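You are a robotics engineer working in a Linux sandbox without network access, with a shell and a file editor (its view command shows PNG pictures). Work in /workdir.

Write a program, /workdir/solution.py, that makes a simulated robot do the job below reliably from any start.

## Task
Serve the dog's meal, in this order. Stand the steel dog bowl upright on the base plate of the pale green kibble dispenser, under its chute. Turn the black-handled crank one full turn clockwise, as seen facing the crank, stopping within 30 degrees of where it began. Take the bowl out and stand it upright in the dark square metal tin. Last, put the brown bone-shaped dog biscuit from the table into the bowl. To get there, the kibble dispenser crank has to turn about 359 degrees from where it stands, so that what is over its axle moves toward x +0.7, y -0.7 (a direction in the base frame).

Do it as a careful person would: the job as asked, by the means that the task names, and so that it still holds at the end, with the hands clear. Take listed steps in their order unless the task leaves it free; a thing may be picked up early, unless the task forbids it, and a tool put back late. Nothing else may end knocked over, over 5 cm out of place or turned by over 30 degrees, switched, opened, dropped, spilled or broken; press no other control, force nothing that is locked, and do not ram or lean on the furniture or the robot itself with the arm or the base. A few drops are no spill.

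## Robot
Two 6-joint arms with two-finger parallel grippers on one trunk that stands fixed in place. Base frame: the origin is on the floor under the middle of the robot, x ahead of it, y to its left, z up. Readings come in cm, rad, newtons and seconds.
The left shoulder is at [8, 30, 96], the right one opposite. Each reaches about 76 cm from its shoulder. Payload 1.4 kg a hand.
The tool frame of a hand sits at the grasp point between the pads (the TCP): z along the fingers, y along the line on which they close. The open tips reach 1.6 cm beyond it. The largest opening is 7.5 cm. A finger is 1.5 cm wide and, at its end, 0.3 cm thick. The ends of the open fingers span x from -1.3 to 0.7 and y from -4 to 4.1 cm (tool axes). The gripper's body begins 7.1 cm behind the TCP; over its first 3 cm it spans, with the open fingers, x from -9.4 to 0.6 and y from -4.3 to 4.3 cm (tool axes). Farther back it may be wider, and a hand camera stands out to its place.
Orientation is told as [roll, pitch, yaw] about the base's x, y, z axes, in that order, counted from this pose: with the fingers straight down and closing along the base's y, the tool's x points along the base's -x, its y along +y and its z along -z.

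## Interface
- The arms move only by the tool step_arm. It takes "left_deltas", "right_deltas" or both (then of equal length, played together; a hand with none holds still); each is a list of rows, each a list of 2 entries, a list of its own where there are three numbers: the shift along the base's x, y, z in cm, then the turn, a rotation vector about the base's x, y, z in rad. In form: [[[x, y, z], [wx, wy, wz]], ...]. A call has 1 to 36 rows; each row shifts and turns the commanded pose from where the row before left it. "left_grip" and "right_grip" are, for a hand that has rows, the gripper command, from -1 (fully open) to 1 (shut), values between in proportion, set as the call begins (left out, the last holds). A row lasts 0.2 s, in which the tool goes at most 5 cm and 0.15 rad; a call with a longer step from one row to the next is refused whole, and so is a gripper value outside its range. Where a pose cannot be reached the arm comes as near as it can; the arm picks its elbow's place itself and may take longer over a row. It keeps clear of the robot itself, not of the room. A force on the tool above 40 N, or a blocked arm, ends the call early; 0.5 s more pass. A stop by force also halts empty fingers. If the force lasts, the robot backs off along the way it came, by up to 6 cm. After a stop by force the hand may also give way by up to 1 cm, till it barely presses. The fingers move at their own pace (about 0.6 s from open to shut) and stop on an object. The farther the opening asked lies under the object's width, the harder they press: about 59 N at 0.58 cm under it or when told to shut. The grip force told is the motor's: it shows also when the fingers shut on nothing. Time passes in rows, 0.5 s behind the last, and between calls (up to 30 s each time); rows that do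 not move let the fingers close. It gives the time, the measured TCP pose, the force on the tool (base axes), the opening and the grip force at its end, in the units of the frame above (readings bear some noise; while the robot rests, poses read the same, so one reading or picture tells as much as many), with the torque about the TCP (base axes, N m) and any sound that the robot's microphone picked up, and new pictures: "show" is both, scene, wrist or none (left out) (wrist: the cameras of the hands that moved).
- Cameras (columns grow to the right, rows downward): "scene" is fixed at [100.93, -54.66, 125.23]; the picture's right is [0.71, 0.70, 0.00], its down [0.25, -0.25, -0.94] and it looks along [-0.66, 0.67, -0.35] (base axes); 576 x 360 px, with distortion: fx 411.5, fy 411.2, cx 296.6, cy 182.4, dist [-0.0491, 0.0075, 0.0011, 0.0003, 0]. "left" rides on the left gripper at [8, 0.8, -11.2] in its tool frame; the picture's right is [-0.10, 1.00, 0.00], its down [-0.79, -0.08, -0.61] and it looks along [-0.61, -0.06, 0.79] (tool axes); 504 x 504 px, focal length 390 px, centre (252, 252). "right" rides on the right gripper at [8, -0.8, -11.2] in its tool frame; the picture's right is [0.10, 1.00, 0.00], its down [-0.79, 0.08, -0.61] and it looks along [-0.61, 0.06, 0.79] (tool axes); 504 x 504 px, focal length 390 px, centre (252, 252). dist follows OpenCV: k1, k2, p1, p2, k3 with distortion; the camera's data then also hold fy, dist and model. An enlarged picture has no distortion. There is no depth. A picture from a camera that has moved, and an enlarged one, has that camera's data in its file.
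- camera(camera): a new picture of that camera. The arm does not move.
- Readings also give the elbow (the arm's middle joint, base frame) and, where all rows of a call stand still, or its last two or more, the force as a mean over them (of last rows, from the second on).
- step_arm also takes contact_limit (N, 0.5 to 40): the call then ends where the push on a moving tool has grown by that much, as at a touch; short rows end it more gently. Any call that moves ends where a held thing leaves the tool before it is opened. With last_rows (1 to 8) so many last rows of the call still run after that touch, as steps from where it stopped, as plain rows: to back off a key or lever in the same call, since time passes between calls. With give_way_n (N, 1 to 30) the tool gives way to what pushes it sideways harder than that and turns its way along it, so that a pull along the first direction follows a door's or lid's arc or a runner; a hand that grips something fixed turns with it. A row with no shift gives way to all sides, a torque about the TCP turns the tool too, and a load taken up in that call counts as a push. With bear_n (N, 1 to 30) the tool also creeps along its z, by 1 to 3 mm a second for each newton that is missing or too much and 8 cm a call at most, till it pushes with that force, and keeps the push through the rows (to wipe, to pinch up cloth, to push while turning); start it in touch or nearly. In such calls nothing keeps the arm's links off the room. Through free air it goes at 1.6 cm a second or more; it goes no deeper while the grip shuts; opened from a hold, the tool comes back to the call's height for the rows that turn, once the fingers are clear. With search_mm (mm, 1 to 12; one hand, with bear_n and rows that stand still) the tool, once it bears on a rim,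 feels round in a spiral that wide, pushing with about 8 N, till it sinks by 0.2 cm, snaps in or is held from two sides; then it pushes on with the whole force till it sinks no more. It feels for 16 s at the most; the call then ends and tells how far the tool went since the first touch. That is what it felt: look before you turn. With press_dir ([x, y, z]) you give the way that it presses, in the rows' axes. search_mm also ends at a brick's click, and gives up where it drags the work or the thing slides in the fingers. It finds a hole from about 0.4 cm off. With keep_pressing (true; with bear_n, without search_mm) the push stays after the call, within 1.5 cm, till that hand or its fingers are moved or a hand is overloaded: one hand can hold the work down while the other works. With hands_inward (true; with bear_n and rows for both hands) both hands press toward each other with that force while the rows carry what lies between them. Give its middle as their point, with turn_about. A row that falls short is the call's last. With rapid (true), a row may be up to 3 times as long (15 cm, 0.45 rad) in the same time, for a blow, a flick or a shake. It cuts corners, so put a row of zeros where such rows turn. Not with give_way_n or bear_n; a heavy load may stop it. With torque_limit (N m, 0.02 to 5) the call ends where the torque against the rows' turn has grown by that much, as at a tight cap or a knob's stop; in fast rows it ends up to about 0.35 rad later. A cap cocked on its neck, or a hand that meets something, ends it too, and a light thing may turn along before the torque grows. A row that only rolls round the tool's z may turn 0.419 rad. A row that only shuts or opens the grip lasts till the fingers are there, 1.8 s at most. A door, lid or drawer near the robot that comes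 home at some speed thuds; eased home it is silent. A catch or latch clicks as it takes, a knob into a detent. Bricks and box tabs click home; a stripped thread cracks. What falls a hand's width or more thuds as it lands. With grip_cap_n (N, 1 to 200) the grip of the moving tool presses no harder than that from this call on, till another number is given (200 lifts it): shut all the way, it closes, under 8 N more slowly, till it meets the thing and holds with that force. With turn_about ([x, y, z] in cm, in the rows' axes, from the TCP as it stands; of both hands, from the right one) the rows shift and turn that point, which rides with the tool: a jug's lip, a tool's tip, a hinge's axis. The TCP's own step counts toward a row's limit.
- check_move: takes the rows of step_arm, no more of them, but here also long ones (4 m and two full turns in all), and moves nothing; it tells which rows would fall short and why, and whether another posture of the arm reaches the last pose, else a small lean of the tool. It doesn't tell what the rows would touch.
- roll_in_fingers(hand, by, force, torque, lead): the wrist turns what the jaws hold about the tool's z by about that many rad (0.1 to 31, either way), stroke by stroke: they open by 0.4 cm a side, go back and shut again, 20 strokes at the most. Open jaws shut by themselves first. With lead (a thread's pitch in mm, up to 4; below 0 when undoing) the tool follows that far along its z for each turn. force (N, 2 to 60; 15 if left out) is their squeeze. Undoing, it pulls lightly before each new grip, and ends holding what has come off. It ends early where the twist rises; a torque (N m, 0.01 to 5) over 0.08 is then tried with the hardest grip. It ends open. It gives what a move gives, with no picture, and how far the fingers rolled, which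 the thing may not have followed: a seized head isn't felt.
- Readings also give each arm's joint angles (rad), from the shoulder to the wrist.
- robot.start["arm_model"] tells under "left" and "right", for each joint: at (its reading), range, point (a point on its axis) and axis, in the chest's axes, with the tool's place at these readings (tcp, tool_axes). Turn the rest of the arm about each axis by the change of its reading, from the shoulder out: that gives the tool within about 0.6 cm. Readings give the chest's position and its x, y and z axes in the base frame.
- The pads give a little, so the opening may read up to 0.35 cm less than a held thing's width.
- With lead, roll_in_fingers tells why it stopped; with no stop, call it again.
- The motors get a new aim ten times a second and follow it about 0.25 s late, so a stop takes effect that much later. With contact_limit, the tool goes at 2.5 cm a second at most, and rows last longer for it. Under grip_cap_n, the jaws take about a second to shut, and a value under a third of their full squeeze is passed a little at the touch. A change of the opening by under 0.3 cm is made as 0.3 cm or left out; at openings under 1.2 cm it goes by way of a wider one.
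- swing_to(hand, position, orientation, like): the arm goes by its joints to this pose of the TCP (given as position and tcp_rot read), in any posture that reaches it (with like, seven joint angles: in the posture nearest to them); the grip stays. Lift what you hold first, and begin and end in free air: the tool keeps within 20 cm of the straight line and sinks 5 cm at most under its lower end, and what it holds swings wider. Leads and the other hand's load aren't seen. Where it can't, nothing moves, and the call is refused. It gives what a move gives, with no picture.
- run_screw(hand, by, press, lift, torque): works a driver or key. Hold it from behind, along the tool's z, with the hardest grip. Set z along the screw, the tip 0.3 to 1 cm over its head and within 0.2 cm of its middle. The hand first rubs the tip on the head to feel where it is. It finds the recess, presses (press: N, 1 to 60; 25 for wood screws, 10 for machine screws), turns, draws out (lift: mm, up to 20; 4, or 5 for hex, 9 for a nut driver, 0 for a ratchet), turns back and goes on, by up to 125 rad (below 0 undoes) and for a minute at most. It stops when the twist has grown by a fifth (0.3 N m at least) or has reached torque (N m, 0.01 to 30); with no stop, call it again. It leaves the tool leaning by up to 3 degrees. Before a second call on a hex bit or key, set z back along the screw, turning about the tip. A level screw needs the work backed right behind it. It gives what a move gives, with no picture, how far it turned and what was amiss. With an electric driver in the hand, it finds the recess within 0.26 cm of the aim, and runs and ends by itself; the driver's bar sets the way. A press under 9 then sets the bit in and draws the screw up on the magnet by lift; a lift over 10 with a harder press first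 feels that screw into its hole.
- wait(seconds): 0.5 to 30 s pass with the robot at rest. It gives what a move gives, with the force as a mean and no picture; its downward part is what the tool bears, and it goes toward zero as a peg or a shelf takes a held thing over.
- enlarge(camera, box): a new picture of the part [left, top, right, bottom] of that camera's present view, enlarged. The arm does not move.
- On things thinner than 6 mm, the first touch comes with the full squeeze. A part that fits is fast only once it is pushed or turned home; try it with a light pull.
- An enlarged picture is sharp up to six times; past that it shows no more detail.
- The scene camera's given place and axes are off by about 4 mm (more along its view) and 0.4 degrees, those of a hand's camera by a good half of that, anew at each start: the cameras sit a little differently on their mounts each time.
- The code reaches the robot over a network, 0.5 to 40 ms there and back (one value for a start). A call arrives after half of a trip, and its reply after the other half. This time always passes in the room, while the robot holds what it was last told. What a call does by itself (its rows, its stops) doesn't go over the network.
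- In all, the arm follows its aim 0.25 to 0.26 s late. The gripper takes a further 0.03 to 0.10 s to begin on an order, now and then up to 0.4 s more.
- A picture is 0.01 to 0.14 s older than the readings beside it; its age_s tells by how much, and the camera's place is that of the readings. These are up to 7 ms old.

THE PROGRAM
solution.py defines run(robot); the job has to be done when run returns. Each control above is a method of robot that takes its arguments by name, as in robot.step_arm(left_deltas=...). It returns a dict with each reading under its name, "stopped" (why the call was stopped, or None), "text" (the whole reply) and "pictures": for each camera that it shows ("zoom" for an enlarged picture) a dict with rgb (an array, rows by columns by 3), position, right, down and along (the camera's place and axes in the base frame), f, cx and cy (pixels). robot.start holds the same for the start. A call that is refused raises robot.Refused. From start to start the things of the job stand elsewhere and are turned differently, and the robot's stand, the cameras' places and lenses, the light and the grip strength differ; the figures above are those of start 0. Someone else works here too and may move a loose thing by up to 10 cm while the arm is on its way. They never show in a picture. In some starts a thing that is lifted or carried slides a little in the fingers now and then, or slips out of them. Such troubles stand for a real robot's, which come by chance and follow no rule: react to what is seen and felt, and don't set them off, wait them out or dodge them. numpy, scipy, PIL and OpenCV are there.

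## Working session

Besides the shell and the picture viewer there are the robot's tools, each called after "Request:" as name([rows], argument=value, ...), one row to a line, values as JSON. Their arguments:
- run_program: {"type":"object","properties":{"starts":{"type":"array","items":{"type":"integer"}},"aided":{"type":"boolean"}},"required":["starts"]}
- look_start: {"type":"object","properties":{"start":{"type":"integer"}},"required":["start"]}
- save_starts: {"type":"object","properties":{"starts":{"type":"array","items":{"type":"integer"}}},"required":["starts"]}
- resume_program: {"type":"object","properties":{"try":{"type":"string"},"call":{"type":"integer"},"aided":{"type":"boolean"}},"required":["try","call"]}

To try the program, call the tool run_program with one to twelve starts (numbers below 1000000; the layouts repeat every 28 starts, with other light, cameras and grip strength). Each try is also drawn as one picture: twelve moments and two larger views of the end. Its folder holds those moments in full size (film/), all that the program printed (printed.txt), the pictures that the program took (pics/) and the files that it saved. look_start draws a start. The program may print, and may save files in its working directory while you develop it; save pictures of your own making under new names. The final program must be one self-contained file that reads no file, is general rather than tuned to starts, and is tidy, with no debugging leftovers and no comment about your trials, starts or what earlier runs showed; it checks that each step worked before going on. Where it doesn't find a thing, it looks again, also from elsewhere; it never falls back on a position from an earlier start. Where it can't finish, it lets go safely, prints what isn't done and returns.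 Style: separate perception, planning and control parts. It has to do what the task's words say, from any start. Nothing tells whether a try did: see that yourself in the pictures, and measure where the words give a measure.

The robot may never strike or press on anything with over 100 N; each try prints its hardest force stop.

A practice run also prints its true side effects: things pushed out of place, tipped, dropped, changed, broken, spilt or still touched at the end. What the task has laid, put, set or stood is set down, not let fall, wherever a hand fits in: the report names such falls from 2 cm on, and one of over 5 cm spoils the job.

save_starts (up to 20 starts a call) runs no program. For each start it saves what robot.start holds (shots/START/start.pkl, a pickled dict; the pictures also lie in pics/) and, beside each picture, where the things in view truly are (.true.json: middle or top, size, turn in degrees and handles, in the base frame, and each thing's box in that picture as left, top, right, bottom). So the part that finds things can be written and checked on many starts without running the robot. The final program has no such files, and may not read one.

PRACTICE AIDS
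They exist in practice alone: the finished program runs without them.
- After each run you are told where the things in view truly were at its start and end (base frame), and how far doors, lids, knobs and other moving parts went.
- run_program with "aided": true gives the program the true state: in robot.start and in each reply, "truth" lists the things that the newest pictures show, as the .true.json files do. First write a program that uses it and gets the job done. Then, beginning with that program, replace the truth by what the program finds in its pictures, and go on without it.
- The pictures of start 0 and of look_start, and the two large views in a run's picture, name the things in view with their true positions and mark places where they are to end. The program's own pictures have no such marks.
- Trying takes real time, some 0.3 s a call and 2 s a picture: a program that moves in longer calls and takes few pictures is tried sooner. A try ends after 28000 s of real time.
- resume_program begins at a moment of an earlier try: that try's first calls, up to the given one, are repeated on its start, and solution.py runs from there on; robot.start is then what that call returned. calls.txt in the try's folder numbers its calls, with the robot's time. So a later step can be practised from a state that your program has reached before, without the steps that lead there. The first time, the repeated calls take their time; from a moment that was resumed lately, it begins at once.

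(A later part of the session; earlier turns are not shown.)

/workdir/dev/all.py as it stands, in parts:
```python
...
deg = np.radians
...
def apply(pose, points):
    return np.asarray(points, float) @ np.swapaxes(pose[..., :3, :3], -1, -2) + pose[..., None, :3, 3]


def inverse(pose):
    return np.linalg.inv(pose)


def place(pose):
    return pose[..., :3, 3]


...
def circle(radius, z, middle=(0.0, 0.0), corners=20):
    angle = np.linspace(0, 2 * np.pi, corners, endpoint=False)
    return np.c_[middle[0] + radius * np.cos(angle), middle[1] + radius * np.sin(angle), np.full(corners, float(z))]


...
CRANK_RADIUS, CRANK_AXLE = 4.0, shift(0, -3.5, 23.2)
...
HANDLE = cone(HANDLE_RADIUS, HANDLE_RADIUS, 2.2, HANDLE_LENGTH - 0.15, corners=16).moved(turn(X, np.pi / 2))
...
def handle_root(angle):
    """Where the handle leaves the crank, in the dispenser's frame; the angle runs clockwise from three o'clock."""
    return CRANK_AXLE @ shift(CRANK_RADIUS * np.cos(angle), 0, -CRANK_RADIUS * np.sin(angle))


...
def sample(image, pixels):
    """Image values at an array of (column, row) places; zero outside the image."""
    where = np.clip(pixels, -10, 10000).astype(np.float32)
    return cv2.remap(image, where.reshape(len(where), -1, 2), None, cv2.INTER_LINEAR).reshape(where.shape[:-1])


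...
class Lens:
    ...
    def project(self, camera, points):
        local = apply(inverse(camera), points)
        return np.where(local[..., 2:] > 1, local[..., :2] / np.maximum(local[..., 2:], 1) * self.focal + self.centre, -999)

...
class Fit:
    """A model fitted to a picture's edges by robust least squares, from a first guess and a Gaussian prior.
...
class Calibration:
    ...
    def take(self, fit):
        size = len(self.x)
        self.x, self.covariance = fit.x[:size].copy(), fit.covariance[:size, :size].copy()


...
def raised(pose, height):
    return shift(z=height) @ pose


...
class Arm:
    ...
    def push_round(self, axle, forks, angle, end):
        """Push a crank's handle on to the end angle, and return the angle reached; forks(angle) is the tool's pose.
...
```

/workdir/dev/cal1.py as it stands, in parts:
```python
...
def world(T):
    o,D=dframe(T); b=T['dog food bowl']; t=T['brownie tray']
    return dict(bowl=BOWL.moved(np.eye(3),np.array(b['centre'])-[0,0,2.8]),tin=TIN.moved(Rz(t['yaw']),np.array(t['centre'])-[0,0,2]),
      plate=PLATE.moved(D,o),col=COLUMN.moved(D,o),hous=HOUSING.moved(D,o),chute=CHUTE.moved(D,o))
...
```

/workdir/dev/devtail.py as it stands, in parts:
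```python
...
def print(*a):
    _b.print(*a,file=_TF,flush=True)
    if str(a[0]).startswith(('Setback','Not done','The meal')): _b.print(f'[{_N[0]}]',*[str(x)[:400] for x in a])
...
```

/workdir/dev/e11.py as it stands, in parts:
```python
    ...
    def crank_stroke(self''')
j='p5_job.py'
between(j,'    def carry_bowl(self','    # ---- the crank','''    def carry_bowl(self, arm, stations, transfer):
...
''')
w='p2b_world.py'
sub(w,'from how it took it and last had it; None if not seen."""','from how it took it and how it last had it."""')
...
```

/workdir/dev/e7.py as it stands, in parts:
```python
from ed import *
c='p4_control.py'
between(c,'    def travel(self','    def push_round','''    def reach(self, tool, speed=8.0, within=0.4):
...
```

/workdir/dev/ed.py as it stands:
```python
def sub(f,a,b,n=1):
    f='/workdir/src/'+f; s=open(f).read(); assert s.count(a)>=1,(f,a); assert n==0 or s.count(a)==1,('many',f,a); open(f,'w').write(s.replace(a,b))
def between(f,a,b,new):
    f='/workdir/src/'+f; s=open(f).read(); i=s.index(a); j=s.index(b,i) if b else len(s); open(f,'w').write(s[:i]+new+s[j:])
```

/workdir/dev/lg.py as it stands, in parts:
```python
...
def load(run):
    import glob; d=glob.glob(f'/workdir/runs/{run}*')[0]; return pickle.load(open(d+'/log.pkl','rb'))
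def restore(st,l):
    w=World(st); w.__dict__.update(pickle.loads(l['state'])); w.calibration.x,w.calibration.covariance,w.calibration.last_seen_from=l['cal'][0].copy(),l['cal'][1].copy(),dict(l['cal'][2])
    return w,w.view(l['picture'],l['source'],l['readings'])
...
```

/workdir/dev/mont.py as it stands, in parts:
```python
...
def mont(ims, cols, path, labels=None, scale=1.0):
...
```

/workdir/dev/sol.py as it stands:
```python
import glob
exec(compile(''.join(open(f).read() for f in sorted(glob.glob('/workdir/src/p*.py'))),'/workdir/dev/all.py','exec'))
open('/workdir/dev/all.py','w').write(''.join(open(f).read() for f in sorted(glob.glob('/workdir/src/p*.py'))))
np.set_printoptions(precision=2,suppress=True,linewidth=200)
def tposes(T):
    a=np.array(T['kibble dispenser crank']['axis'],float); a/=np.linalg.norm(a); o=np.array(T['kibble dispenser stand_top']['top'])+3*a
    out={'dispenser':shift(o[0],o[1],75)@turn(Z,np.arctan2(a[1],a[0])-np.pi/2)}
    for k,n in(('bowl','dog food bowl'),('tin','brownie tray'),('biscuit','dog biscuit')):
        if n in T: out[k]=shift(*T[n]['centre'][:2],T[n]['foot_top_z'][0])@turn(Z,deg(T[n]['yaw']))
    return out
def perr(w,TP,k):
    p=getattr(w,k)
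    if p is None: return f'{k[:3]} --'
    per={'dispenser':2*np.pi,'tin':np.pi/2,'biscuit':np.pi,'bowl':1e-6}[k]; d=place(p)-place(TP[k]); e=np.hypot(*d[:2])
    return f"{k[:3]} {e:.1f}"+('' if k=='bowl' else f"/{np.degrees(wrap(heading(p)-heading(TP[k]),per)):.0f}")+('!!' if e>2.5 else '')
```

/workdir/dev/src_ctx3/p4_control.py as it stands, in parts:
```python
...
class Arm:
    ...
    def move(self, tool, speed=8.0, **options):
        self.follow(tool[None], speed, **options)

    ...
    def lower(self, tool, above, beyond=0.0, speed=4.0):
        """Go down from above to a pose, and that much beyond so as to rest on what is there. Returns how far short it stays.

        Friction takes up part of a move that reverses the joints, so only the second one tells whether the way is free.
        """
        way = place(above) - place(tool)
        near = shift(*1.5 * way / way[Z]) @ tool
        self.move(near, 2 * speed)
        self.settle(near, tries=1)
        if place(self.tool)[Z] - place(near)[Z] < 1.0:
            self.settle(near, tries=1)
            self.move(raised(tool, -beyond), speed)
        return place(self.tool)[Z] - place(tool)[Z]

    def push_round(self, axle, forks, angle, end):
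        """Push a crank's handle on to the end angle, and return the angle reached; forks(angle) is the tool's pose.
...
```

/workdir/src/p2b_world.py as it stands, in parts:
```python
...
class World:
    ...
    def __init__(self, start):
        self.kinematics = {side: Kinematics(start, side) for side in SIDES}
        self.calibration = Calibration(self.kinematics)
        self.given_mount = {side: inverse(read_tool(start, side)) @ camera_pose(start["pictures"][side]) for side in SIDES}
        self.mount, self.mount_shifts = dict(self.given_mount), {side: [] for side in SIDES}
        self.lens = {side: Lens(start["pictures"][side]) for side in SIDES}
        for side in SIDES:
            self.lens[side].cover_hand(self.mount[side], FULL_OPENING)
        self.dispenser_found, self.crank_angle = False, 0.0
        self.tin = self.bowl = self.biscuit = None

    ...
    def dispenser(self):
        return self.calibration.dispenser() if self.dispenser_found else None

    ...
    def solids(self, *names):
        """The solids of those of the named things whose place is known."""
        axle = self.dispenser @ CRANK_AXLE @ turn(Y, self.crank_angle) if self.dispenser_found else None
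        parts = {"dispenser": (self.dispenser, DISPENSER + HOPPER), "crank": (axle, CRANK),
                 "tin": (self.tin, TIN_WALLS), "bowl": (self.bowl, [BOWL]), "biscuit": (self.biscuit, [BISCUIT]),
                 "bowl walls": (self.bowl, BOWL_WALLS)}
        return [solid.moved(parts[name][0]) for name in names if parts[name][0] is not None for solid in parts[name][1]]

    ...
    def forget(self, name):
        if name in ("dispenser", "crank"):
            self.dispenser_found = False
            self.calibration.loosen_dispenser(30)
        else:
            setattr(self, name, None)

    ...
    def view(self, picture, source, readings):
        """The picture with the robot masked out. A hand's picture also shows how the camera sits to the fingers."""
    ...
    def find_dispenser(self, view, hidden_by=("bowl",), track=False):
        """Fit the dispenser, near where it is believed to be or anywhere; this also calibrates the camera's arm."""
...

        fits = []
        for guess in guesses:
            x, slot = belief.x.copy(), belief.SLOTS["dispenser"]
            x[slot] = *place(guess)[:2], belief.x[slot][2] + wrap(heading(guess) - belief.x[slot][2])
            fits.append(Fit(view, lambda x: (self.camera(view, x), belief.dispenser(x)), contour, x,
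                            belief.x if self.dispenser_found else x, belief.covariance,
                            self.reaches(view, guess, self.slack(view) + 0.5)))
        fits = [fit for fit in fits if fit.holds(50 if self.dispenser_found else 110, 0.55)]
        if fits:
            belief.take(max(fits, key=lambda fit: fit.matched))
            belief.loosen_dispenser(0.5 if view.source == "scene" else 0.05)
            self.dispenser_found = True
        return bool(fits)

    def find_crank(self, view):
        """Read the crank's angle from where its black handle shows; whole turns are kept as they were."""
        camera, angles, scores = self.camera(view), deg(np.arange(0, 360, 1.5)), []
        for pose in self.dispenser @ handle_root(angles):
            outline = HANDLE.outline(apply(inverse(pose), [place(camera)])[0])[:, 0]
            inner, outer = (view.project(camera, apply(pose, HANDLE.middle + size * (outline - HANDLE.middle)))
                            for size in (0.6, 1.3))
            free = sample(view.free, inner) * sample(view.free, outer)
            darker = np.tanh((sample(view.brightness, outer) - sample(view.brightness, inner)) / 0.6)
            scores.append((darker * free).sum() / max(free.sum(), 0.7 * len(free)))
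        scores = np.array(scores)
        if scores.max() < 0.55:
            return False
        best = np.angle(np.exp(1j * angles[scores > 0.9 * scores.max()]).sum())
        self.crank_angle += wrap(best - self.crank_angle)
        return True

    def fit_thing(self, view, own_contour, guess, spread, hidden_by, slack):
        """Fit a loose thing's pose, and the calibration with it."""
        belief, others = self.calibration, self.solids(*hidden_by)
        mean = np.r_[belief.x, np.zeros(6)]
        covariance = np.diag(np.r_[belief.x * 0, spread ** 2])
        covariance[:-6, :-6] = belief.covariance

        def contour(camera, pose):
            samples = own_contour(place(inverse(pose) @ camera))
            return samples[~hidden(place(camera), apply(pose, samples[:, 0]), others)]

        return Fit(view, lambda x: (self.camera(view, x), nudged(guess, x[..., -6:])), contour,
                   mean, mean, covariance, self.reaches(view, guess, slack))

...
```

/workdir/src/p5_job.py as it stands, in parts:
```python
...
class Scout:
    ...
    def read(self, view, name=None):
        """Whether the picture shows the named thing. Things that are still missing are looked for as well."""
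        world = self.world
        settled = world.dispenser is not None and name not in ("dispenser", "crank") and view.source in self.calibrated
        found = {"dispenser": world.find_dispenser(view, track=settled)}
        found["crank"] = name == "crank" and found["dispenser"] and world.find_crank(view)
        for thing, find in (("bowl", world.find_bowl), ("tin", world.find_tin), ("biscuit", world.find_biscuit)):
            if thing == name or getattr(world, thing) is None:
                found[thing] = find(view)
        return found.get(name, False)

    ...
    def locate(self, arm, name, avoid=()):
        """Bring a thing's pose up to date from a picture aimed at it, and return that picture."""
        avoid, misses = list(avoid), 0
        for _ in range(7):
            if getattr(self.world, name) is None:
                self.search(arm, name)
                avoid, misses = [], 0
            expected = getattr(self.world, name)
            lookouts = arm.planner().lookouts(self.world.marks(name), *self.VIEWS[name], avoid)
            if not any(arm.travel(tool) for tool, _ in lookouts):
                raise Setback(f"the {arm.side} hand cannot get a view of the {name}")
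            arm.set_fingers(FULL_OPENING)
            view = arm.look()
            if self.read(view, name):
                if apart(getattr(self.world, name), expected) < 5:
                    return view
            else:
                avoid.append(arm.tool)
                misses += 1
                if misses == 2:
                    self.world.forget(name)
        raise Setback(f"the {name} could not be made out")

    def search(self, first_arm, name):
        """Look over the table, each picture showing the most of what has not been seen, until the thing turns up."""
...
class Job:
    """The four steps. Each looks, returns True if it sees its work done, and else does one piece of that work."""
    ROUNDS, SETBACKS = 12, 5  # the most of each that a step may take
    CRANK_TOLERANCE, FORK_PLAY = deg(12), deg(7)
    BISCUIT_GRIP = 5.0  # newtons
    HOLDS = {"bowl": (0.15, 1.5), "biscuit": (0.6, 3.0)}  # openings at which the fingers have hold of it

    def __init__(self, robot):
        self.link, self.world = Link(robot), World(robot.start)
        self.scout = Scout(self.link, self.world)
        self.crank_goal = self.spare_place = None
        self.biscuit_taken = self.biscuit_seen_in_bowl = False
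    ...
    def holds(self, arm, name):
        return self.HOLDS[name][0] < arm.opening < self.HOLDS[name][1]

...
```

```bash
cd /workdir && cat runs/019_start1/trace.txt | cut -c1-130 | grep "find_dispenser"; cd dev; python3 lg.py 019; python3 lg.py 019 78,80,81,84,89,159,162,163,166 0.8 3
```

```text
  [1] scene find_dispenser [70.8 -2.2 75. ] -45 err [0.1 0.5 0. ] 0
  [4] left find_dispenser [70.7 -2.4 75. ] -45 err [-0.   0.3  0. ] 0
  [6] left find_dispenser [70.8 -2.6 75. ] -45 err [0.1 0.2 0. ] 0
  [7] scene find_dispenser [70.8 -2.6 75. ] -45 err [0.1 0.2 0. ] 0
  [16] right find_dispenser -
  [18] right find_dispenser [70.6 -2.5 75. ] -45 err [-0.1  0.2  0. ] -0
  [20] right find_dispenser [70.8 -2.6 75. ] -45 err [0.1 0.2 0. ] -0
  [22] right find_dispenser [70.8 -2.6 75. ] -45 err [0.  0.2 0. ] -0
  [66] right find_dispenser [70.7 -2.4 75. ] -45 err [0.  0.3 0. ] -0
  [70] right find_dispenser [70.7 -2.5 75. ] -45 err [0.  0.3 0. ] -0
  [74] right find_dispenser [70.8 -2.5 75. ] -45 err [0.1 0.3 0. ] -0
  [81] scene find_dispenser [70.8 -2.5 75. ] -45 err [0.1 0.3 0. ] 0
  [84] right find_dispenser [70.9 -2.5 75. ] -45 err [0.1 0.2 0. ] 0
  [91] right find_dispenser [71.  -2.7 75. ] -45 err [0.3 0.1 0. ] 0
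  [128] right find_dispenser [70.9 -2.6 75. ] -45 err [0.2 0.2 0. ] 0
  [163] scene find_dispenser [70.8 -2.4 75. ] -45 err [0.1 0.3 0. ] 0
  [166] right find_dispenser [70.8 -2.5 75. ] -44 err [0.1 0.3 0. ] 1
  [231] scene find_dispenser [70.8 -2.6 75. ] -45 err [0.1 0.2 0. ] 0
[(1, 's'), (4, 'l'), (6, 'l'), (7, 's'), (9, 'l'), (11, 'l'), (13, 'l'), (16, 'r'), (18, 'r'), (20, 'r'), (22, 'r'), (24, 'r'), (30, 'r'), (41, 'r'), (44, 'r'), (48, 'r'), (50, 'r'), (52, 'r'), (54, 'r'), (66, 'r'), (68, 'r'), (70, 'r'), (72, 'r'), (74, 'r'), (76, 'r'), (78, 'r'), (80, 'r'), (81, 's'), (84, 'r'), (89, 'r'), (91, 'r'), (94, 'r'), (125, 'r'), (128, 'r'), (131, 'r'), (160, 'r'), (162, 'r'), (163, 's'), (166, 'r'), (169, 'l'), (171, 'l'), (178, 'l'), (190, 'l'), (194, 'l'), (196, 'l'), (198, 'l'), (201, 'l'), (203, 'l'), (205, 'l'), (208, 'l'), (211, 'l'), (215, 'l'), (218, 'l'), (230, 'l'), (231, 's'), (233, 'l'), (235, 'l'), (237, 'l'), (239, 'l'), (241, 'l'), (243, 'l'), (245, 'l'), (248, 'l'), (260, 'l'), (269, 'l'), (273, 'l')]
```

View /workdir/dev/a.png

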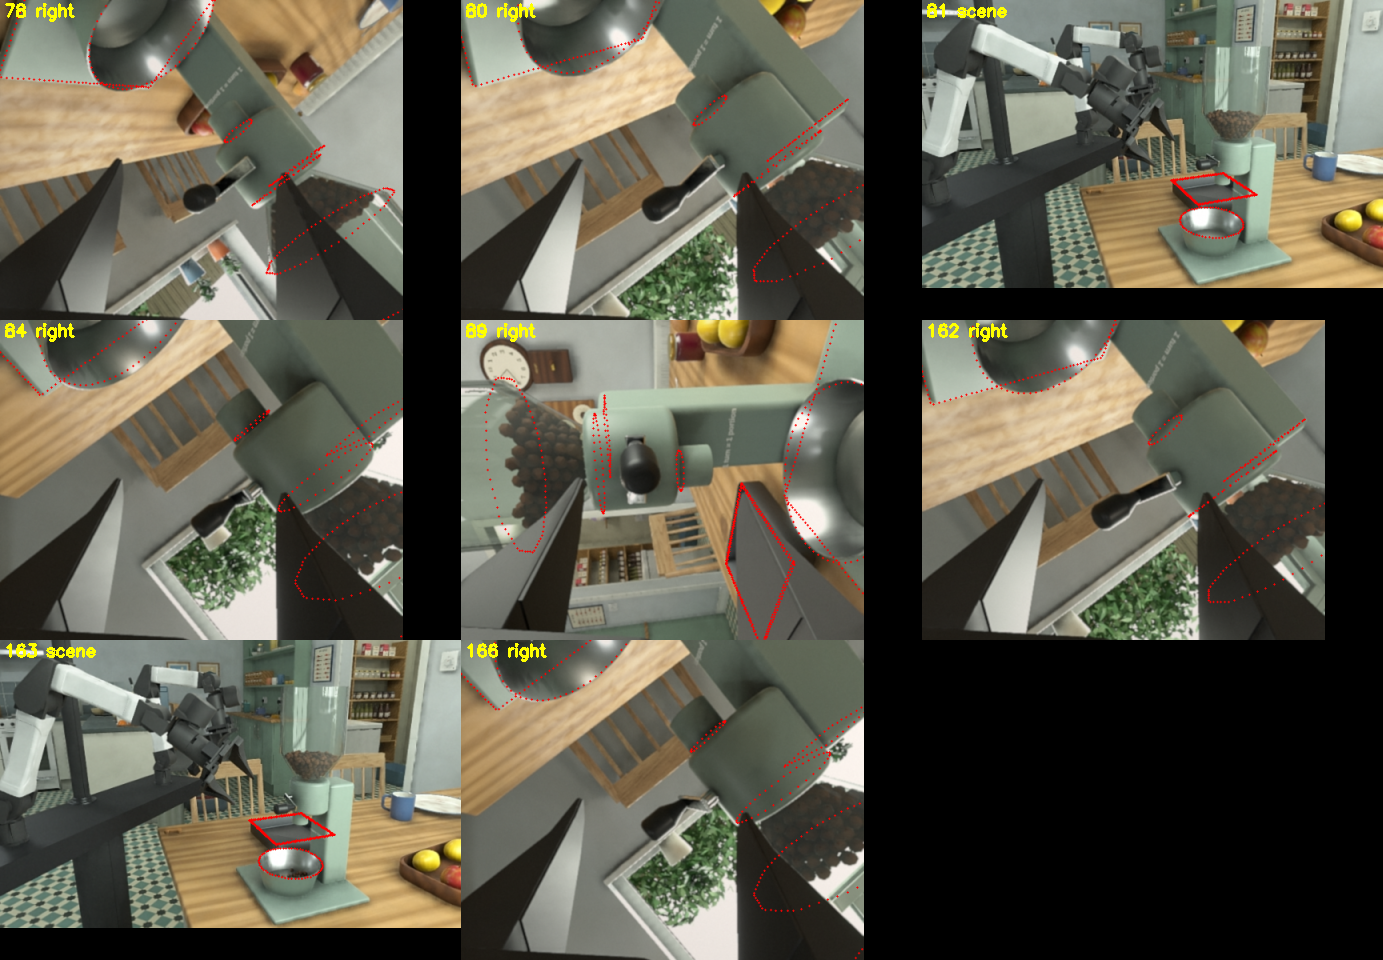

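```bash
cd /workdir/dev && cat > t18.py <<'E'
from lg import *
import sol
L,st=load(sys.argv[1]); sel=[int(x) for x in sys.argv[2].split(',')]; ims=[];names=[]
for l in L:
    if l['n'] not in sel: continue
    w,v=restore(st,l)
    fits=[]; init=Fit.__init__
    def ii(self,*a): init(self,*a); fits.append(self)
    Fit.__init__=ii
    x0=w.calibration.x.copy(); r=w.find_dispenser(v); Fit.__init__=init
    print(l['n'],r,[(f.matched,f.seen,round(f.surprise)) for f in fits], 'dx',np.degrees((fits[0].x-x0)[18:24]).round(1),(fits[0].x-x0)[30:33])
    if len(sys.argv)>3: w.calibration.x=x0
    elif not r: w.calibration.take(fits[0])
    camera,angles,scores=w.camera(v),deg(np.arange(0,360,10)),[]
    im=v.rgb.copy()
    for pose in w.dispenser@handle_root(angles):
        outline=HANDLE.outline(apply(inverse(pose),[place(camera)])[0])[:,0]
        inner,outer=(v.project(camera,apply(pose,HANDLE.middle+s*(outline-HANDLE.middle))) for s in (0.6,1.3))
        free=sample(v.free,inner)*sample(v.free,outer)
        scores.append((np.tanh((sample(v.brightness,outer)-sample(v.brightness,inner))/0.6)*free).sum()/max(free.sum(),0.7*len(free)))
    print('   ',(np.array(scores)*10).round().astype(int))
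    tr=l['truth']['kibble dispenser crank']['now'] if l['truth'] else np.degrees(w.crank_angle)
    for a,col in((deg(tr),(0,255,0)),(angles[np.argmax(scores)],(0,0,255))):
        pose=w.dispenser@handle_root(a)
        for p in v.project(camera,apply(pose,HANDLE.outline(apply(inverse(pose),[place(camera)])[0])[:,0])): cv2.circle(im,(int(p[0]),int(p[1])),1,col,-1)
    for s in w.solids('dispenser')[:4]:
        for p in v.project(camera,s.outline(place(camera))[:,0]): cv2.circle(im,(int(p[0]),int(p[1])),1,(255,0,0),-1)
    ims.append(im[:420]); names.append(str(l['n']))
mont(ims,3,'/workdir/dev/a.png',names,1.0)
E
python3 t18.py 019 78,80,84,89,94,125
```

```text
78 False [(np.int64(76), np.int64(163), 1), (np.int64(77), np.int64(163), 1), (np.int64(85), np.int64(162), 2)] dx [ 0.  -0.   0.   0.   0.   0.1] [-0.01  0.09 -0.03]
    [ 8  7  2 -2 -1  3  1 -1 -4 -4 -4 -3 -1  1  1  1 -1 -1  0  0  0  0  0  1  1 -1 -2 -3  0  1  1  1  0 -1 -2  0]
80 False [(np.int64(60), np.int64(141), 2), (np.int64(61), np.int64(141), 2), (np.int64(62), np.int64(141), 2)] dx [-0.1  0.1  0.   0.  -0.2 -0.3] [-0.06  0.   -0.12]
    [ 7  8  4 -2 -1  0  0  0  0  0 -1  0  0 -1  0  0 -1  0  2  2  2 -2 -1  0 -2 -3 -4 -2 -3 -4 -4 -2 -2 -2 -1 -3]
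84 True [(np.int64(74), np.int64(116), 3), (np.int64(74), np.int64(116), 3), (np.int64(78), np.int64(116), 3)] dx [-0.1  0.2 -0.  -0.  -0.3 -0.4] [-0.01  0.01 -0.18]
    [ 7  8  3 -3 -3 -1 -2 -2 -1 -1  0 -1 -2 -3 -4 -1  4  5  2 -3  1  1  0 -2  0  0  1  0  2  2  4  3  1 -1 -5 -2]
89 False [(np.int64(88), np.int64(164), 8), (np.int64(85), np.int64(164), 8), (np.int64(88), np.int64(164), 8)] dx [ 0.   0.1  0.  -0.1 -0.   0.1] [-0.13  0.04 -0.24]
    [ 8  4  3  3  1  1 -1 -2 -3 -3  1  4  5  3  0 -1 -1  0  5  2  8  0  2  2  0  0 -1 -1 -2 -3 -1  0  1  0  3  1]
94 False [(np.int64(80), np.int64(159), 5), (np.int64(79), np.int64(159), 5), (np.int64(83), np.int64(159), 5)] dx [-0.   0.2 -0.1 -0.  -0.1 -0. ] [-0.03 -0.09 -0.2 ]
    [ 8  5  4  3  0  1 -1 -2 -3 -2  0  2  4  2  1 -1 -1 -1  1  5  3  6  0  1  0 -1 -1 -1 -2 -3 -1  0  0  0  3  0]
125 False [(np.int64(75), np.int64(160), 1), (np.int64(81), np.int64(159), 1), (np.int64(82), np.int64(160), 1)] dx [ 0.  0.  0. -0.  0. -0.] [ 0.04  0.01 -0.02]
    [ 1  1  0  0  2  3  0 -2 -4 -2 -2 -1  0  0  0  1  2  6  8  0  0  0  2  0  0 -1 -3 -4 -2  1  1  2  0 -1  0  0]
```

View /workdir/dev/a.png

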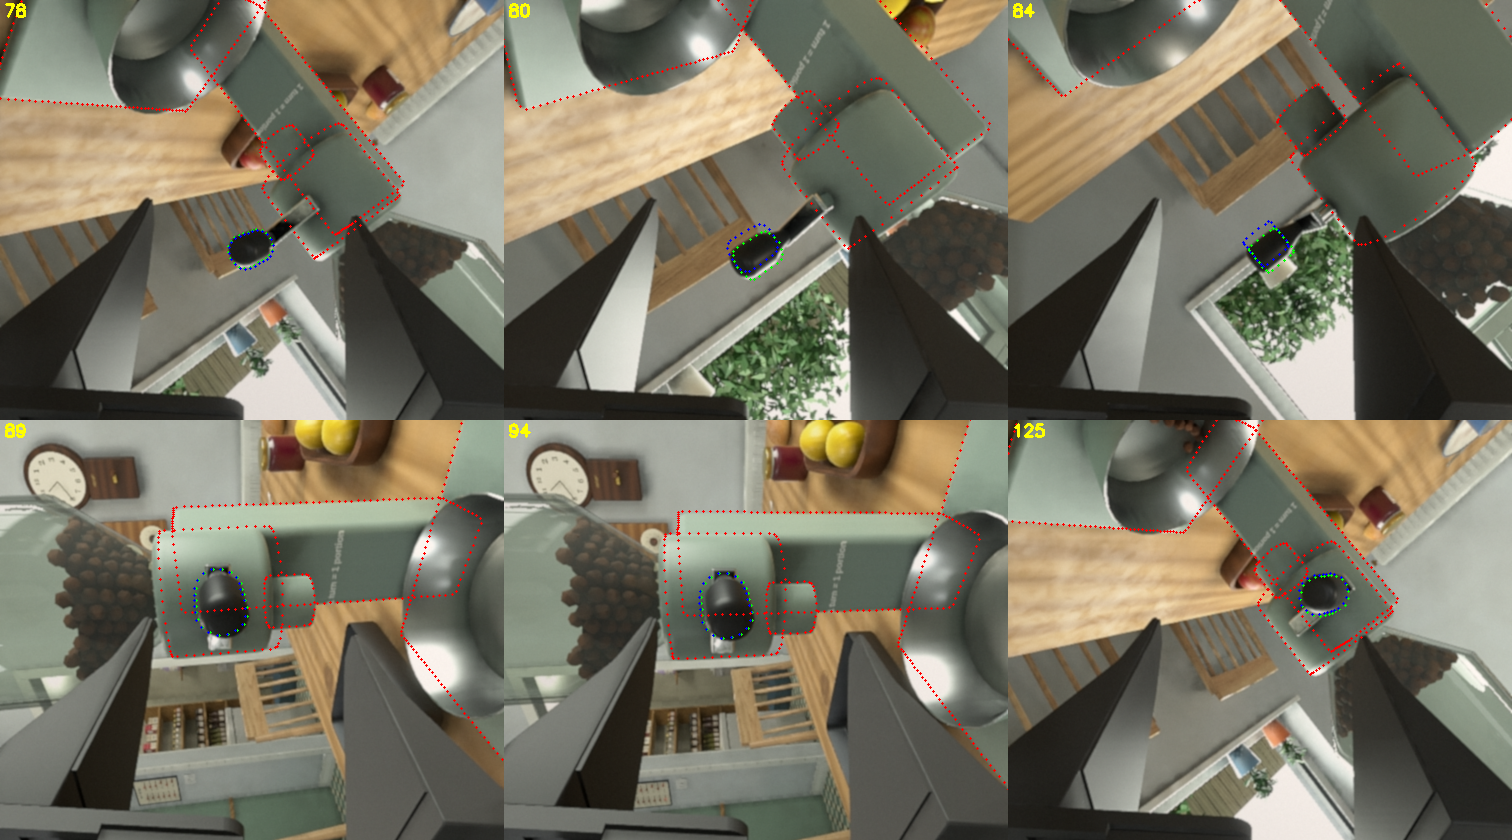

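```bash
cd /workdir/dev && python3 - <<'E'
from ed import *
between('p2b_world.py','    def find_crank','    def fit_thing','''    def find_crank(self, view):
        """Read the crank's angle from where its black handle shows. An unexpected angle counts only when seen twice."""
        camera, turns, scores = self.camera(view), deg(np.arange(-270, 90, 1.5)), []
        for pose in self.dispenser @ handle_root(self.crank_angle + turns):
            outline = HANDLE.outline(apply(inverse(pose), [place(camera)])[0])[:, 0]
            inner, outer = (view.project(camera, apply(pose, HANDLE.middle + size * (outline - HANDLE.middle)))
                            for size in (0.6, 1.3))
            free = sample(view.free, inner) * sample(view.free, outer)
            darker = np.tanh((sample(view.brightness, outer) - sample(view.brightness, inner)) / 0.6)
            scores.append((darker * free)[sample(view.redness, inner) < 0.15].sum() / max(free.sum(), 0.7 * len(free)))
        scores = np.array(scores) - 0.15 * (np.abs(turns) > deg(45))
        if scores.max() < 0.5:
            return False
        on_peak = (scores > 0.9 * scores.max()) & (np.abs(turns - turns[scores.argmax()]) < deg(20))
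        angle, earlier = self.crank_angle + turns[on_peak].mean(), self.crank_sighting
        self.crank_sighting = angle
        if min(abs(angle - self.crank_angle), abs(angle - earlier)) > deg(35):
            return False
        self.crank_angle = angle
        return True

''')
sub('p2b_world.py','self.dispenser_found, self.crank_angle = False, 0.0','self.dispenser_found, self.crank_angle, self.crank_sighting = False, 0.0, 0.0')
sub('p2b_world.py','fit.holds(50 if self.dispenser_found else 110, 0.55)]','(fit.holds(50, 0.4) if self.dispenser_found else fit.holds(110, 0.55))]')
sub('p5_job.py','''found["crank"] = name == "crank" and found["dispenser"] and world.find_crank(view)''','''found["crank"] = name == "crank" and found["dispenser"] and (view.source == "scene" or world.find_crank(view))''')
sub('p5_job.py','deg(12), deg(7)','deg(12), deg(5)')
sub('p4_control.py','''            self.move(raised(tool, -beyond), speed)
''','''            self.move(raised(tool, -beyond), speed)
            if place(self.tool)[Z] - place(tool)[Z] > 0.4:
                self.move(raised(tool, -beyond / 2), speed)
''')
E
cat > t19.py <<'E'
from lg import *
import glob
for d in sorted(glob.glob('/workdir/runs/*/log.pkl')):
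    run=d.split('/')[-2]
    if len(sys.argv)>1 and not any(run.startswith(a) for a in sys.argv[1:]): continue
    try: L,st=load(run)
    except Exception as e: continue
    o=[]
    for l in L:
        if l['source']!='right' or 'kibble dispenser crank' not in l['truth']: continue
        w,v=restore(st,l)
        if w.dispenser is None or l['readings']['right_width']<7: continue
        c=w.camera(v); loc=place(inverse(w.dispenser@CRANK_AXLE)@c)
        if loc[1]>-8 or np.linalg.norm(loc)>36 or abs(loc[2])>14: continue
        tr=l['truth']['kibble dispenser crank']['now']
        dd=w.find_dispenser(v)
        w.crank_angle=w.crank_sighting=deg(tr+20); r=w.find_crank(v); a=f"{np.degrees(w.crank_angle)-tr:.0f}" if r else 'X'
        w.crank_angle=w.crank_sighting=deg(tr+150); r=w.find_crank(v); b=f"{np.degrees(w.crank_sighting)-tr:.0f}"
        o.append(f"{l['n']}{'' if dd else '!'}:{a}/{b}")
    print(run,*o)
E
python3 t19.py 015 018 019 012 013 014
```

```text
Traceback (most recent call last):
  File "/workdir/dev/t19.py", line 11, in <module>
    w,v=restore(st,l)
        ~~~~~~~^^^^^^
  File "/workdir/dev/lg.py", line 7, in restore
    return w,w.view(l['picture'],l['source'],l['readings'])
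             ~~~~~~^^^^^^^^^^^^^^^^^^^^^^^^^^^^^^^^^^^^^^^^
  File "/workdir/dev/all.py", line 688, in view
    self.calibration.forget_play(source, self.read_of(view))
    ~~~~~~~~~~~~~~~~~~~~~~~~~~~~^^^^^^^^^^^^^^^^^^^^^^^^^^^^
  File "/workdir/dev/all.py", line 566, in forget_play
    self.x[play] *= kept
    ~~~~~~^^^^^^
IndexError: index 33 is out of bounds for axis 0 with size 33
```

```bash
cd /workdir/dev && python3 t19.py 015 018 019 2>&1 | tail
```

```text
015_start0 68:4/4 72:0/1 77:-2/-2 108:-4/-1 110:0/1 114:-5/-4 142:1/-0
015_start13 4:X/150 6:12/12 48:X/150 54:-0/-0 85:-4/-4 87:-8/-7 90:-1/-1 120:4/3 122:4/4 130:2/2
015_start16 58:X/150 64:4/4 66:3/3 68:X/150 72:-1/-0 100:-4/-2 102:-4/-4 107:-7/-5 135:4/3 137:1/2 139!:X/150 141:X/150 183!:X/150 220!:X/150
015_start4 18:9/8 20:8/8 33:11/150 35!:X/150 37:X/150 70:X/150 72:1/1 75:-1/-2 102:-3/-4 104:-2/-2 107:-5/-4 134:2/1 136!:X/150 138:4/4 140:2/2 183!:X/150 185!:X/150
018_start0 61:0/1 66:-1/-2 97:0/1 100:-4/-4 127:2/-1
019_start1 20:X/150 68:0/1 70:2/3 72:3/3 74:3/3 76:-0/-0 78:1/2 80:1/1 89:-2/-2 91:-0/-0 94:-2/-2 125:-4/-4 131:2/3 160:3/4 162:2/2
```

```bash
cd /workdir/dev && python3 - <<'E'
from ed import *
between('p2b_world.py','    def find_crank','    def fit_thing','''    def find_crank(self, view):
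        """Read the crank's angle from where its black handle shows. An unexpected angle counts only when seen twice."""
        camera, angles, scores = self.camera(view), self.crank_least + deg(np.arange(0, 360, 1.5)), []
        for pose in self.dispenser @ handle_root(angles):
            outline = HANDLE.outline(apply(inverse(pose), [place(camera)])[0])[:, 0]
            inner, outer = (view.project(camera, apply(pose, HANDLE.middle + size * (outline - HANDLE.middle)))
                            for size in (0.6, 1.3))
            free = sample(view.free, inner) * sample(view.free, outer)
            darker = np.tanh((sample(view.brightness, outer) - sample(view.brightness, inner)) / 0.6)
            scores.append((darker * free)[sample(view.redness, inner) < 0.15].sum() / max(free.sum(), 0.7 * len(free)))
        scores = np.array(scores) - 0.15 * (np.abs(angles - self.crank_angle) > deg(45))
        if scores.max() < 0.5:
            return False
        on_peak = (scores > 0.9 * scores.max()) & (np.abs(angles - angles[scores.argmax()]) < deg(20))
        earlier, self.crank_sighting = self.crank_sighting, angles[on_peak].mean()
        if min(abs(self.crank_sighting - self.crank_angle), abs(self.crank_sighting - earlier)) > deg(35):
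            return False
        self.crank_angle = self.crank_sighting
        return True

    def expect_crank(self, angle):
        """Take note of a push that should have turned the crank on to that angle."""
        self.crank_least = self.crank_angle - deg(60)
        self.crank_angle = self.crank_sighting = angle

''')
sub('p2b_world.py','''        self.dispenser_found, self.crank_angle, self.crank_sighting = False, 0.0, 0.0
''','''        self.dispenser_found = False
        self.crank_angle, self.crank_sighting, self.crank_least = 0.0, 0.0, -np.pi  # angles count on over whole turns
''')
sub('p5_job.py','''(view.source == "scene" or world.find_crank(view))''','''world.find_crank(view)''')
sub('p5_job.py','''                self.search(arm, name)
''','''                self.search(arm, "dispenser" if name == "crank" else name)
''')
sub('p5_job.py','''            world.crank_angle = arm.push_round(dispenser @ CRANK_AXLE, forks, world.crank_angle, end + self.FORK_PLAY) \\
                - self.FORK_PLAY
''','''            reached = arm.push_round(dispenser @ CRANK_AXLE, forks, world.crank_angle, end + self.FORK_PLAY)
            world.expect_crank(reached - self.FORK_PLAY)
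''')
E
sed -i 's/w.crank_angle=w.crank_sighting=deg(tr+20)/w.crank_least=deg(tr-60); w.crank_angle=w.crank_sighting=deg(tr+20)/' t19.py; python3 t19.py 019; cd ..; dev/mk.sh none.py
```

```text
019_start1 20:X/150 68:1/1 70:2/3 72:3/3 74:2/3 76:0/0 78:2/2 80:1/1 89:-2/-2 91:0/0 94:-1/-1 125:-4/-4 131:3/3 160:4/4 162:2/2
```

Request:
run_program(starts=[2,3,7,14,20,25,27,17], aided=true)

```text
start 2: the program ran to its end; ended at 355 s after 227 calls; force stops 0; side effects: none; picture: runs/020_start2/film.png
truly, at the start (base frame, cm): dog food bowl middle [40.1, 4.2, 77.8], turned -129.0 degrees; kibble dispenser stand top [68.6, 2.1, 76.2], turned -45.0 degrees; kibble dispenser crank middle [68.9, -2.3, 98.1], turned to 1.2 degrees (shut 0.0, open 360.0); brownie tray top [53.6, 24.0, 75.4], turned -30.0 degrees; dog biscuit middle [30.1, 22.2, 75.5], turned 146.0 degrees; brownie tray middle [53.6, 24.0, 77.0], turned -30.0 degrees; kibble dispenser middle [70.7, 4.2, 98.5], turned -45.0 degrees
truly, at the end (base frame, cm): dog food bowl middle [54.7, 24.1, 78.2], turned -156.0 degrees; kibble dispenser stand top [68.6, 2.1, 76.2], turned -45.0 degrees; kibble dispenser crank middle [68.9, -2.2, 97.6], turned to 370.7 degrees (shut 0.0, open 360.0); brownie tray top [53.6, 24.0, 75.4], turned -30.0 degrees; dog biscuit middle [55.0, 22.6, 76.8], turned -87.0 degrees; brownie tray middle [53.6, 24.0, 77.0], turned -30.0 degrees
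truly, parts that move: kibble dispenser crank turns from 0 (shut) to 360 (open) degrees: 1.2 at the start, 1.2 to 370.7 on the way, 370.7 at the end
[227] The meal is served.

start 3: the program ran to its end; ended at 362 s after 239 calls; force stops 0; side effects: none; picture: runs/020_start3/film.png
truly, at the start (base frame, cm): dog food bowl middle [43.1, -2.0, 77.8], turned -146.0 degrees; kibble dispenser stand top [72.1, -8.5, 76.2], turned -45.0 degrees; kibble dispenser crank middle [72.5, -12.9, 98.1], turned to 1.2 degrees (shut 0.0, open 360.0); brownie tray top [61.2, 16.8, 75.4], turned -39.0 degrees; dog biscuit middle [30.1, 5.4, 75.5], turned 74.0 degrees; brownie tray middle [61.2, 16.8, 77.0], turned -39.0 degrees
truly, at the end (base frame, cm): dog food bowl middle [61.6, 17.2, 78.2], turned -125.0 degrees; kibble dispenser stand top [72.1, -8.5, 76.2], turned -45.0 degrees; kibble dispenser crank middle [72.4, -12.8, 97.3], turned to 374.5 degrees (shut 0.0, open 360.0); brownie tray top [61.2, 16.8, 75.4], turned -39.0 degrees; dog biscuit middle [61.5, 17.2, 77.4], turned -180.0 degrees
truly, parts that move: kibble dispenser crank turns from 0 (shut) to 360 (open) degrees: 1.2 at the start, 1.2 to 374.5 on the way, 374.5 at the end
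[204] Setback: the biscuit is no longer where it was.
[209] Setback: the biscuit is no longer where it was.
[239] The meal is served.

start 7: the program ran to its end; ended at 329 s after 229 calls; force stops 0; side effects: none; picture: runs/020_start7/film.png
truly, at the start (base frame, cm): dog food bowl middle [41.0, -3.7, 77.8], turned -141.0 degrees; kibble dispenser stand top [68.6, -4.9, 76.2], turned -45.0 degrees; kibble dispenser crank middle [68.9, -9.3, 98.1], turned to 1.2 degrees (shut 0.0, open 360.0); dog biscuit middle [31.3, 2.3, 75.5], turned 41.0 degrees; brownie tray middle [55.9, 19.1, 77.0], turned 135.0 degrees
truly, at the end (base frame, cm): dog food bowl middle [56.2, 19.5, 78.2], turned -91.0 degrees; kibble dispenser stand top [68.6, -4.9, 76.2], turned -45.0 degrees; kibble dispenser crank middle [68.9, -9.3, 97.7], turned to 368.4 degrees (shut 0.0, open 360.0); brownie tray top [55.9, 19.1, 75.4], turned 135.0 degrees; dog biscuit middle [57.8, 17.1, 76.9], turned -117.0 degrees; brownie tray middle [55.9, 19.1, 77.0], turned 135.0 degrees
truly, parts that move: kibble dispenser crank turns from 0 (shut) to 360 (open) degrees: 1.2 at the start, 1.2 to 368.4 on the way, 368.4 at the end
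[199] Setback: the biscuit is no longer where it was.
[229] The meal is served.

start 14: the program ran to its end; ended at 293 s after 209 calls; force stops 0; side effects: none; picture: runs/020_start14/film.png
truly, at the start (base frame, cm): dog food bowl middle [28.6, 12.3, 77.8], turned 8.0 degrees; kibble dispenser stand top [45.0, -12.0, 76.2], turned -90.0 degrees; kibble dispenser crank middle [42.2, -15.3, 98.1], turned to 1.2 degrees (shut 0.0, open 360.0); brownie tray top [51.4, 13.6, 75.4], turned 77.0 degrees; dog biscuit middle [28.4, 34.9, 75.5], turned 172.0 degrees; kibble dispenser middle [48.0, -12.0, 98.5], turned -90.0 degrees; brownie tray middle [51.4, 13.6, 77.0], turned 77.0 degrees
truly, at the end (base frame, cm): dog food bowl middle [52.4, 13.9, 78.2], turned 65.0 degrees; kibble dispenser stand top [45.0, -12.0, 76.2], turned -90.0 degrees; kibble dispenser crank middle [42.2, -15.3, 98.2], turned to 360.4 degrees (shut 0.0, open 360.0); brownie tray top [51.4, 13.6, 75.4], turned 77.0 degrees; dog biscuit middle [53.1, 12.8, 76.9], turned -91.0 degrees; kibble dispenser middle [48.0, -12.0, 98.5], turned -90.0 degrees; brownie tray middle [51.4, 13.6, 77.0], turned 77.0 degrees
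truly, parts that move: kibble dispenser crank turns from 0 (shut) to 360 (open) degrees: 1.2 at the start, 1.2 to 360.4 on the way, 360.4 at the end
[209] The meal is served.

start 20: the program ran to its end; ended at 338 s after 222 calls; force stops 0; side effects: none; picture: runs/020_start20/film.png
truly, at the start (base frame, cm): dog food bowl middle [34.3, 0.6, 77.8], turned 111.0 degrees; kibble dispenser stand top [50.0, -27.0, 76.2], turned -90.0 degrees; kibble dispenser crank middle [47.2, -30.3, 98.1], turned to 1.2 degrees (shut 0.0, open 360.0); brownie tray top [65.4, -0.3, 75.4], turned 173.0 degrees; dog biscuit middle [31.7, 14.0, 75.5], turned 27.0 degrees; kibble dispenser middle [53.0, -27.0, 98.5], turned -90.0 degrees; brownie tray middle [65.4, -0.3, 77.0], turned 173.0 degrees
truly, at the end (base frame, cm): dog food bowl middle [66.6, -0.1, 78.2], turned 131.0 degrees; kibble dispenser stand top [50.0, -27.0, 76.2], turned -90.0 degrees; kibble dispenser crank middle [47.1, -30.3, 97.7], turned to 368.4 degrees (shut 0.0, open 360.0); brownie tray top [65.4, -0.3, 75.4], turned 173.0 degrees; dog biscuit middle [66.0, -3.8, 76.9], turned -11.0 degrees; kibble dispenser middle [53.0, -27.0, 98.5], turned -90.0 degrees
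truly, parts that move: kibble dispenser crank turns from 0 (shut) to 360 (open) degrees: 1.2 at the start, 1.2 to 368.4 on the way, 368.4 at the end
[222] The meal is served.

start 25: the program ran to its end; ended at 334 s after 236 calls; force stops 0; side effects: none; picture: runs/020_start25/film.png
truly, at the start (base frame, cm): dog food bowl middle [42.2, 5.9, 77.8], turned -42.0 degrees; kibble dispenser stand top [68.6, 2.1, 76.2], turned -45.0 degrees; kibble dispenser crank middle [68.9, -2.3, 98.1], turned to 1.2 degrees (shut 0.0, open 360.0); brownie tray top [56.6, 27.8, 75.4], turned 56.0 degrees; dog biscuit middle [24.6, 14.8, 75.5], turned -84.0 degrees; brownie tray middle [56.6, 27.8, 77.0], turned 56.0 degrees; kibble dispenser middle [70.7, 4.2, 98.5], turned -45.0 degrees
truly, at the end (base frame, cm): dog food bowl middle [58.0, 27.6, 78.2], turned -66.0 degrees; kibble dispenser stand top [68.6, 2.1, 76.2], turned -45.0 degrees; brownie tray top [56.6, 27.8, 75.4], turned 56.0 degrees; dog biscuit middle [57.5, 25.1, 76.9], turned 9.0 degrees; brownie tray middle [56.6, 27.8, 77.0], turned 56.0 degrees
truly, parts that move: kibble dispenser crank turns from 0 (shut) to 360 (open) degrees: 1.2 at the start, 1.2 to 373.4 on the way, 373.4 at the end
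[236] The meal is served.

start 27: the program ran to its end; ended at 334 s after 222 calls; force stops 0; side effects: dog biscuit was let fall 3 cm into its place; picture: runs/020_start27/film.png
truly, at the start (base frame, cm): dog food bowl middle [45.6, 8.1, 77.8], turned 138.0 degrees; kibble dispenser stand top [72.1, -1.4, 76.2], turned -45.0 degrees; kibble dispenser crank middle [72.5, -5.8, 98.1], turned to 1.2 degrees (shut 0.0, open 360.0); brownie tray top [61.7, 24.3, 75.4], turned 58.0 degrees; dog biscuit middle [27.3, 14.6, 75.5], turned -166.0 degrees; brownie tray middle [61.7, 24.3, 77.0], turned 58.0 degrees
truly, at the end (base frame, cm): dog food bowl middle [62.4, 24.3, 78.2], turned 144.0 degrees; kibble dispenser stand top [72.1, -1.4, 76.2], turned -45.0 degrees; kibble dispenser crank middle [72.3, -5.6, 97.0], turned to 381.2 degrees (shut 0.0, open 360.0); brownie tray top [61.7, 24.3, 75.4], turned 58.0 degrees; dog biscuit middle [63.7, 24.6, 76.3], turned 2.0 degrees; brownie tray middle [61.7, 24.3, 77.0], turned 58.0 degrees
truly, parts that move: kibble dispenser crank turns from 0 (shut) to 360 (open) degrees: 1.2 at the start, 1.2 to 381.2 on the way, 381.2 at the end
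[222] The meal is served.

start 17: the program ran to its end; ended at 316 s after 230 calls; force stops 0; side effects: none; picture: runs/020_start17/film.png
truly, at the start (base frame, cm): dog food bowl middle [44.7, 7.1, 77.8], turned -139.0 degrees; kibble dispenser stand top [72.1, -1.4, 76.2], turned -45.0 degrees; kibble dispenser crank middle [72.5, -5.8, 98.1], turned to 1.2 degrees (shut 0.0, open 360.0); brownie tray top [65.6, 28.4, 75.4], turned -37.0 degrees; dog biscuit middle [30.1, 17.0, 75.5], turned -152.0 degrees; brownie tray middle [65.6, 28.4, 77.0], turned -37.0 degrees
truly, at the end (base frame, cm): dog food bowl middle [66.8, 28.3, 78.2], turned -144.0 degrees; kibble dispenser stand top [72.1, -1.4, 76.2], turned -45.0 degrees; kibble dispenser crank middle [72.5, -5.8, 97.7], turned to 368.6 degrees (shut 0.0, open 360.0); brownie tray top [65.6, 28.4, 75.4], turned -37.0 degrees; dog biscuit middle [66.8, 27.1, 76.9], turned -166.0 degrees
truly, parts that move: kibble dispenser crank turns from 0 (shut) to 360 (open) degrees: 1.2 at the start, 1.2 to 368.6 on the way, 368.6 at the end
[230] The meal is served.
```

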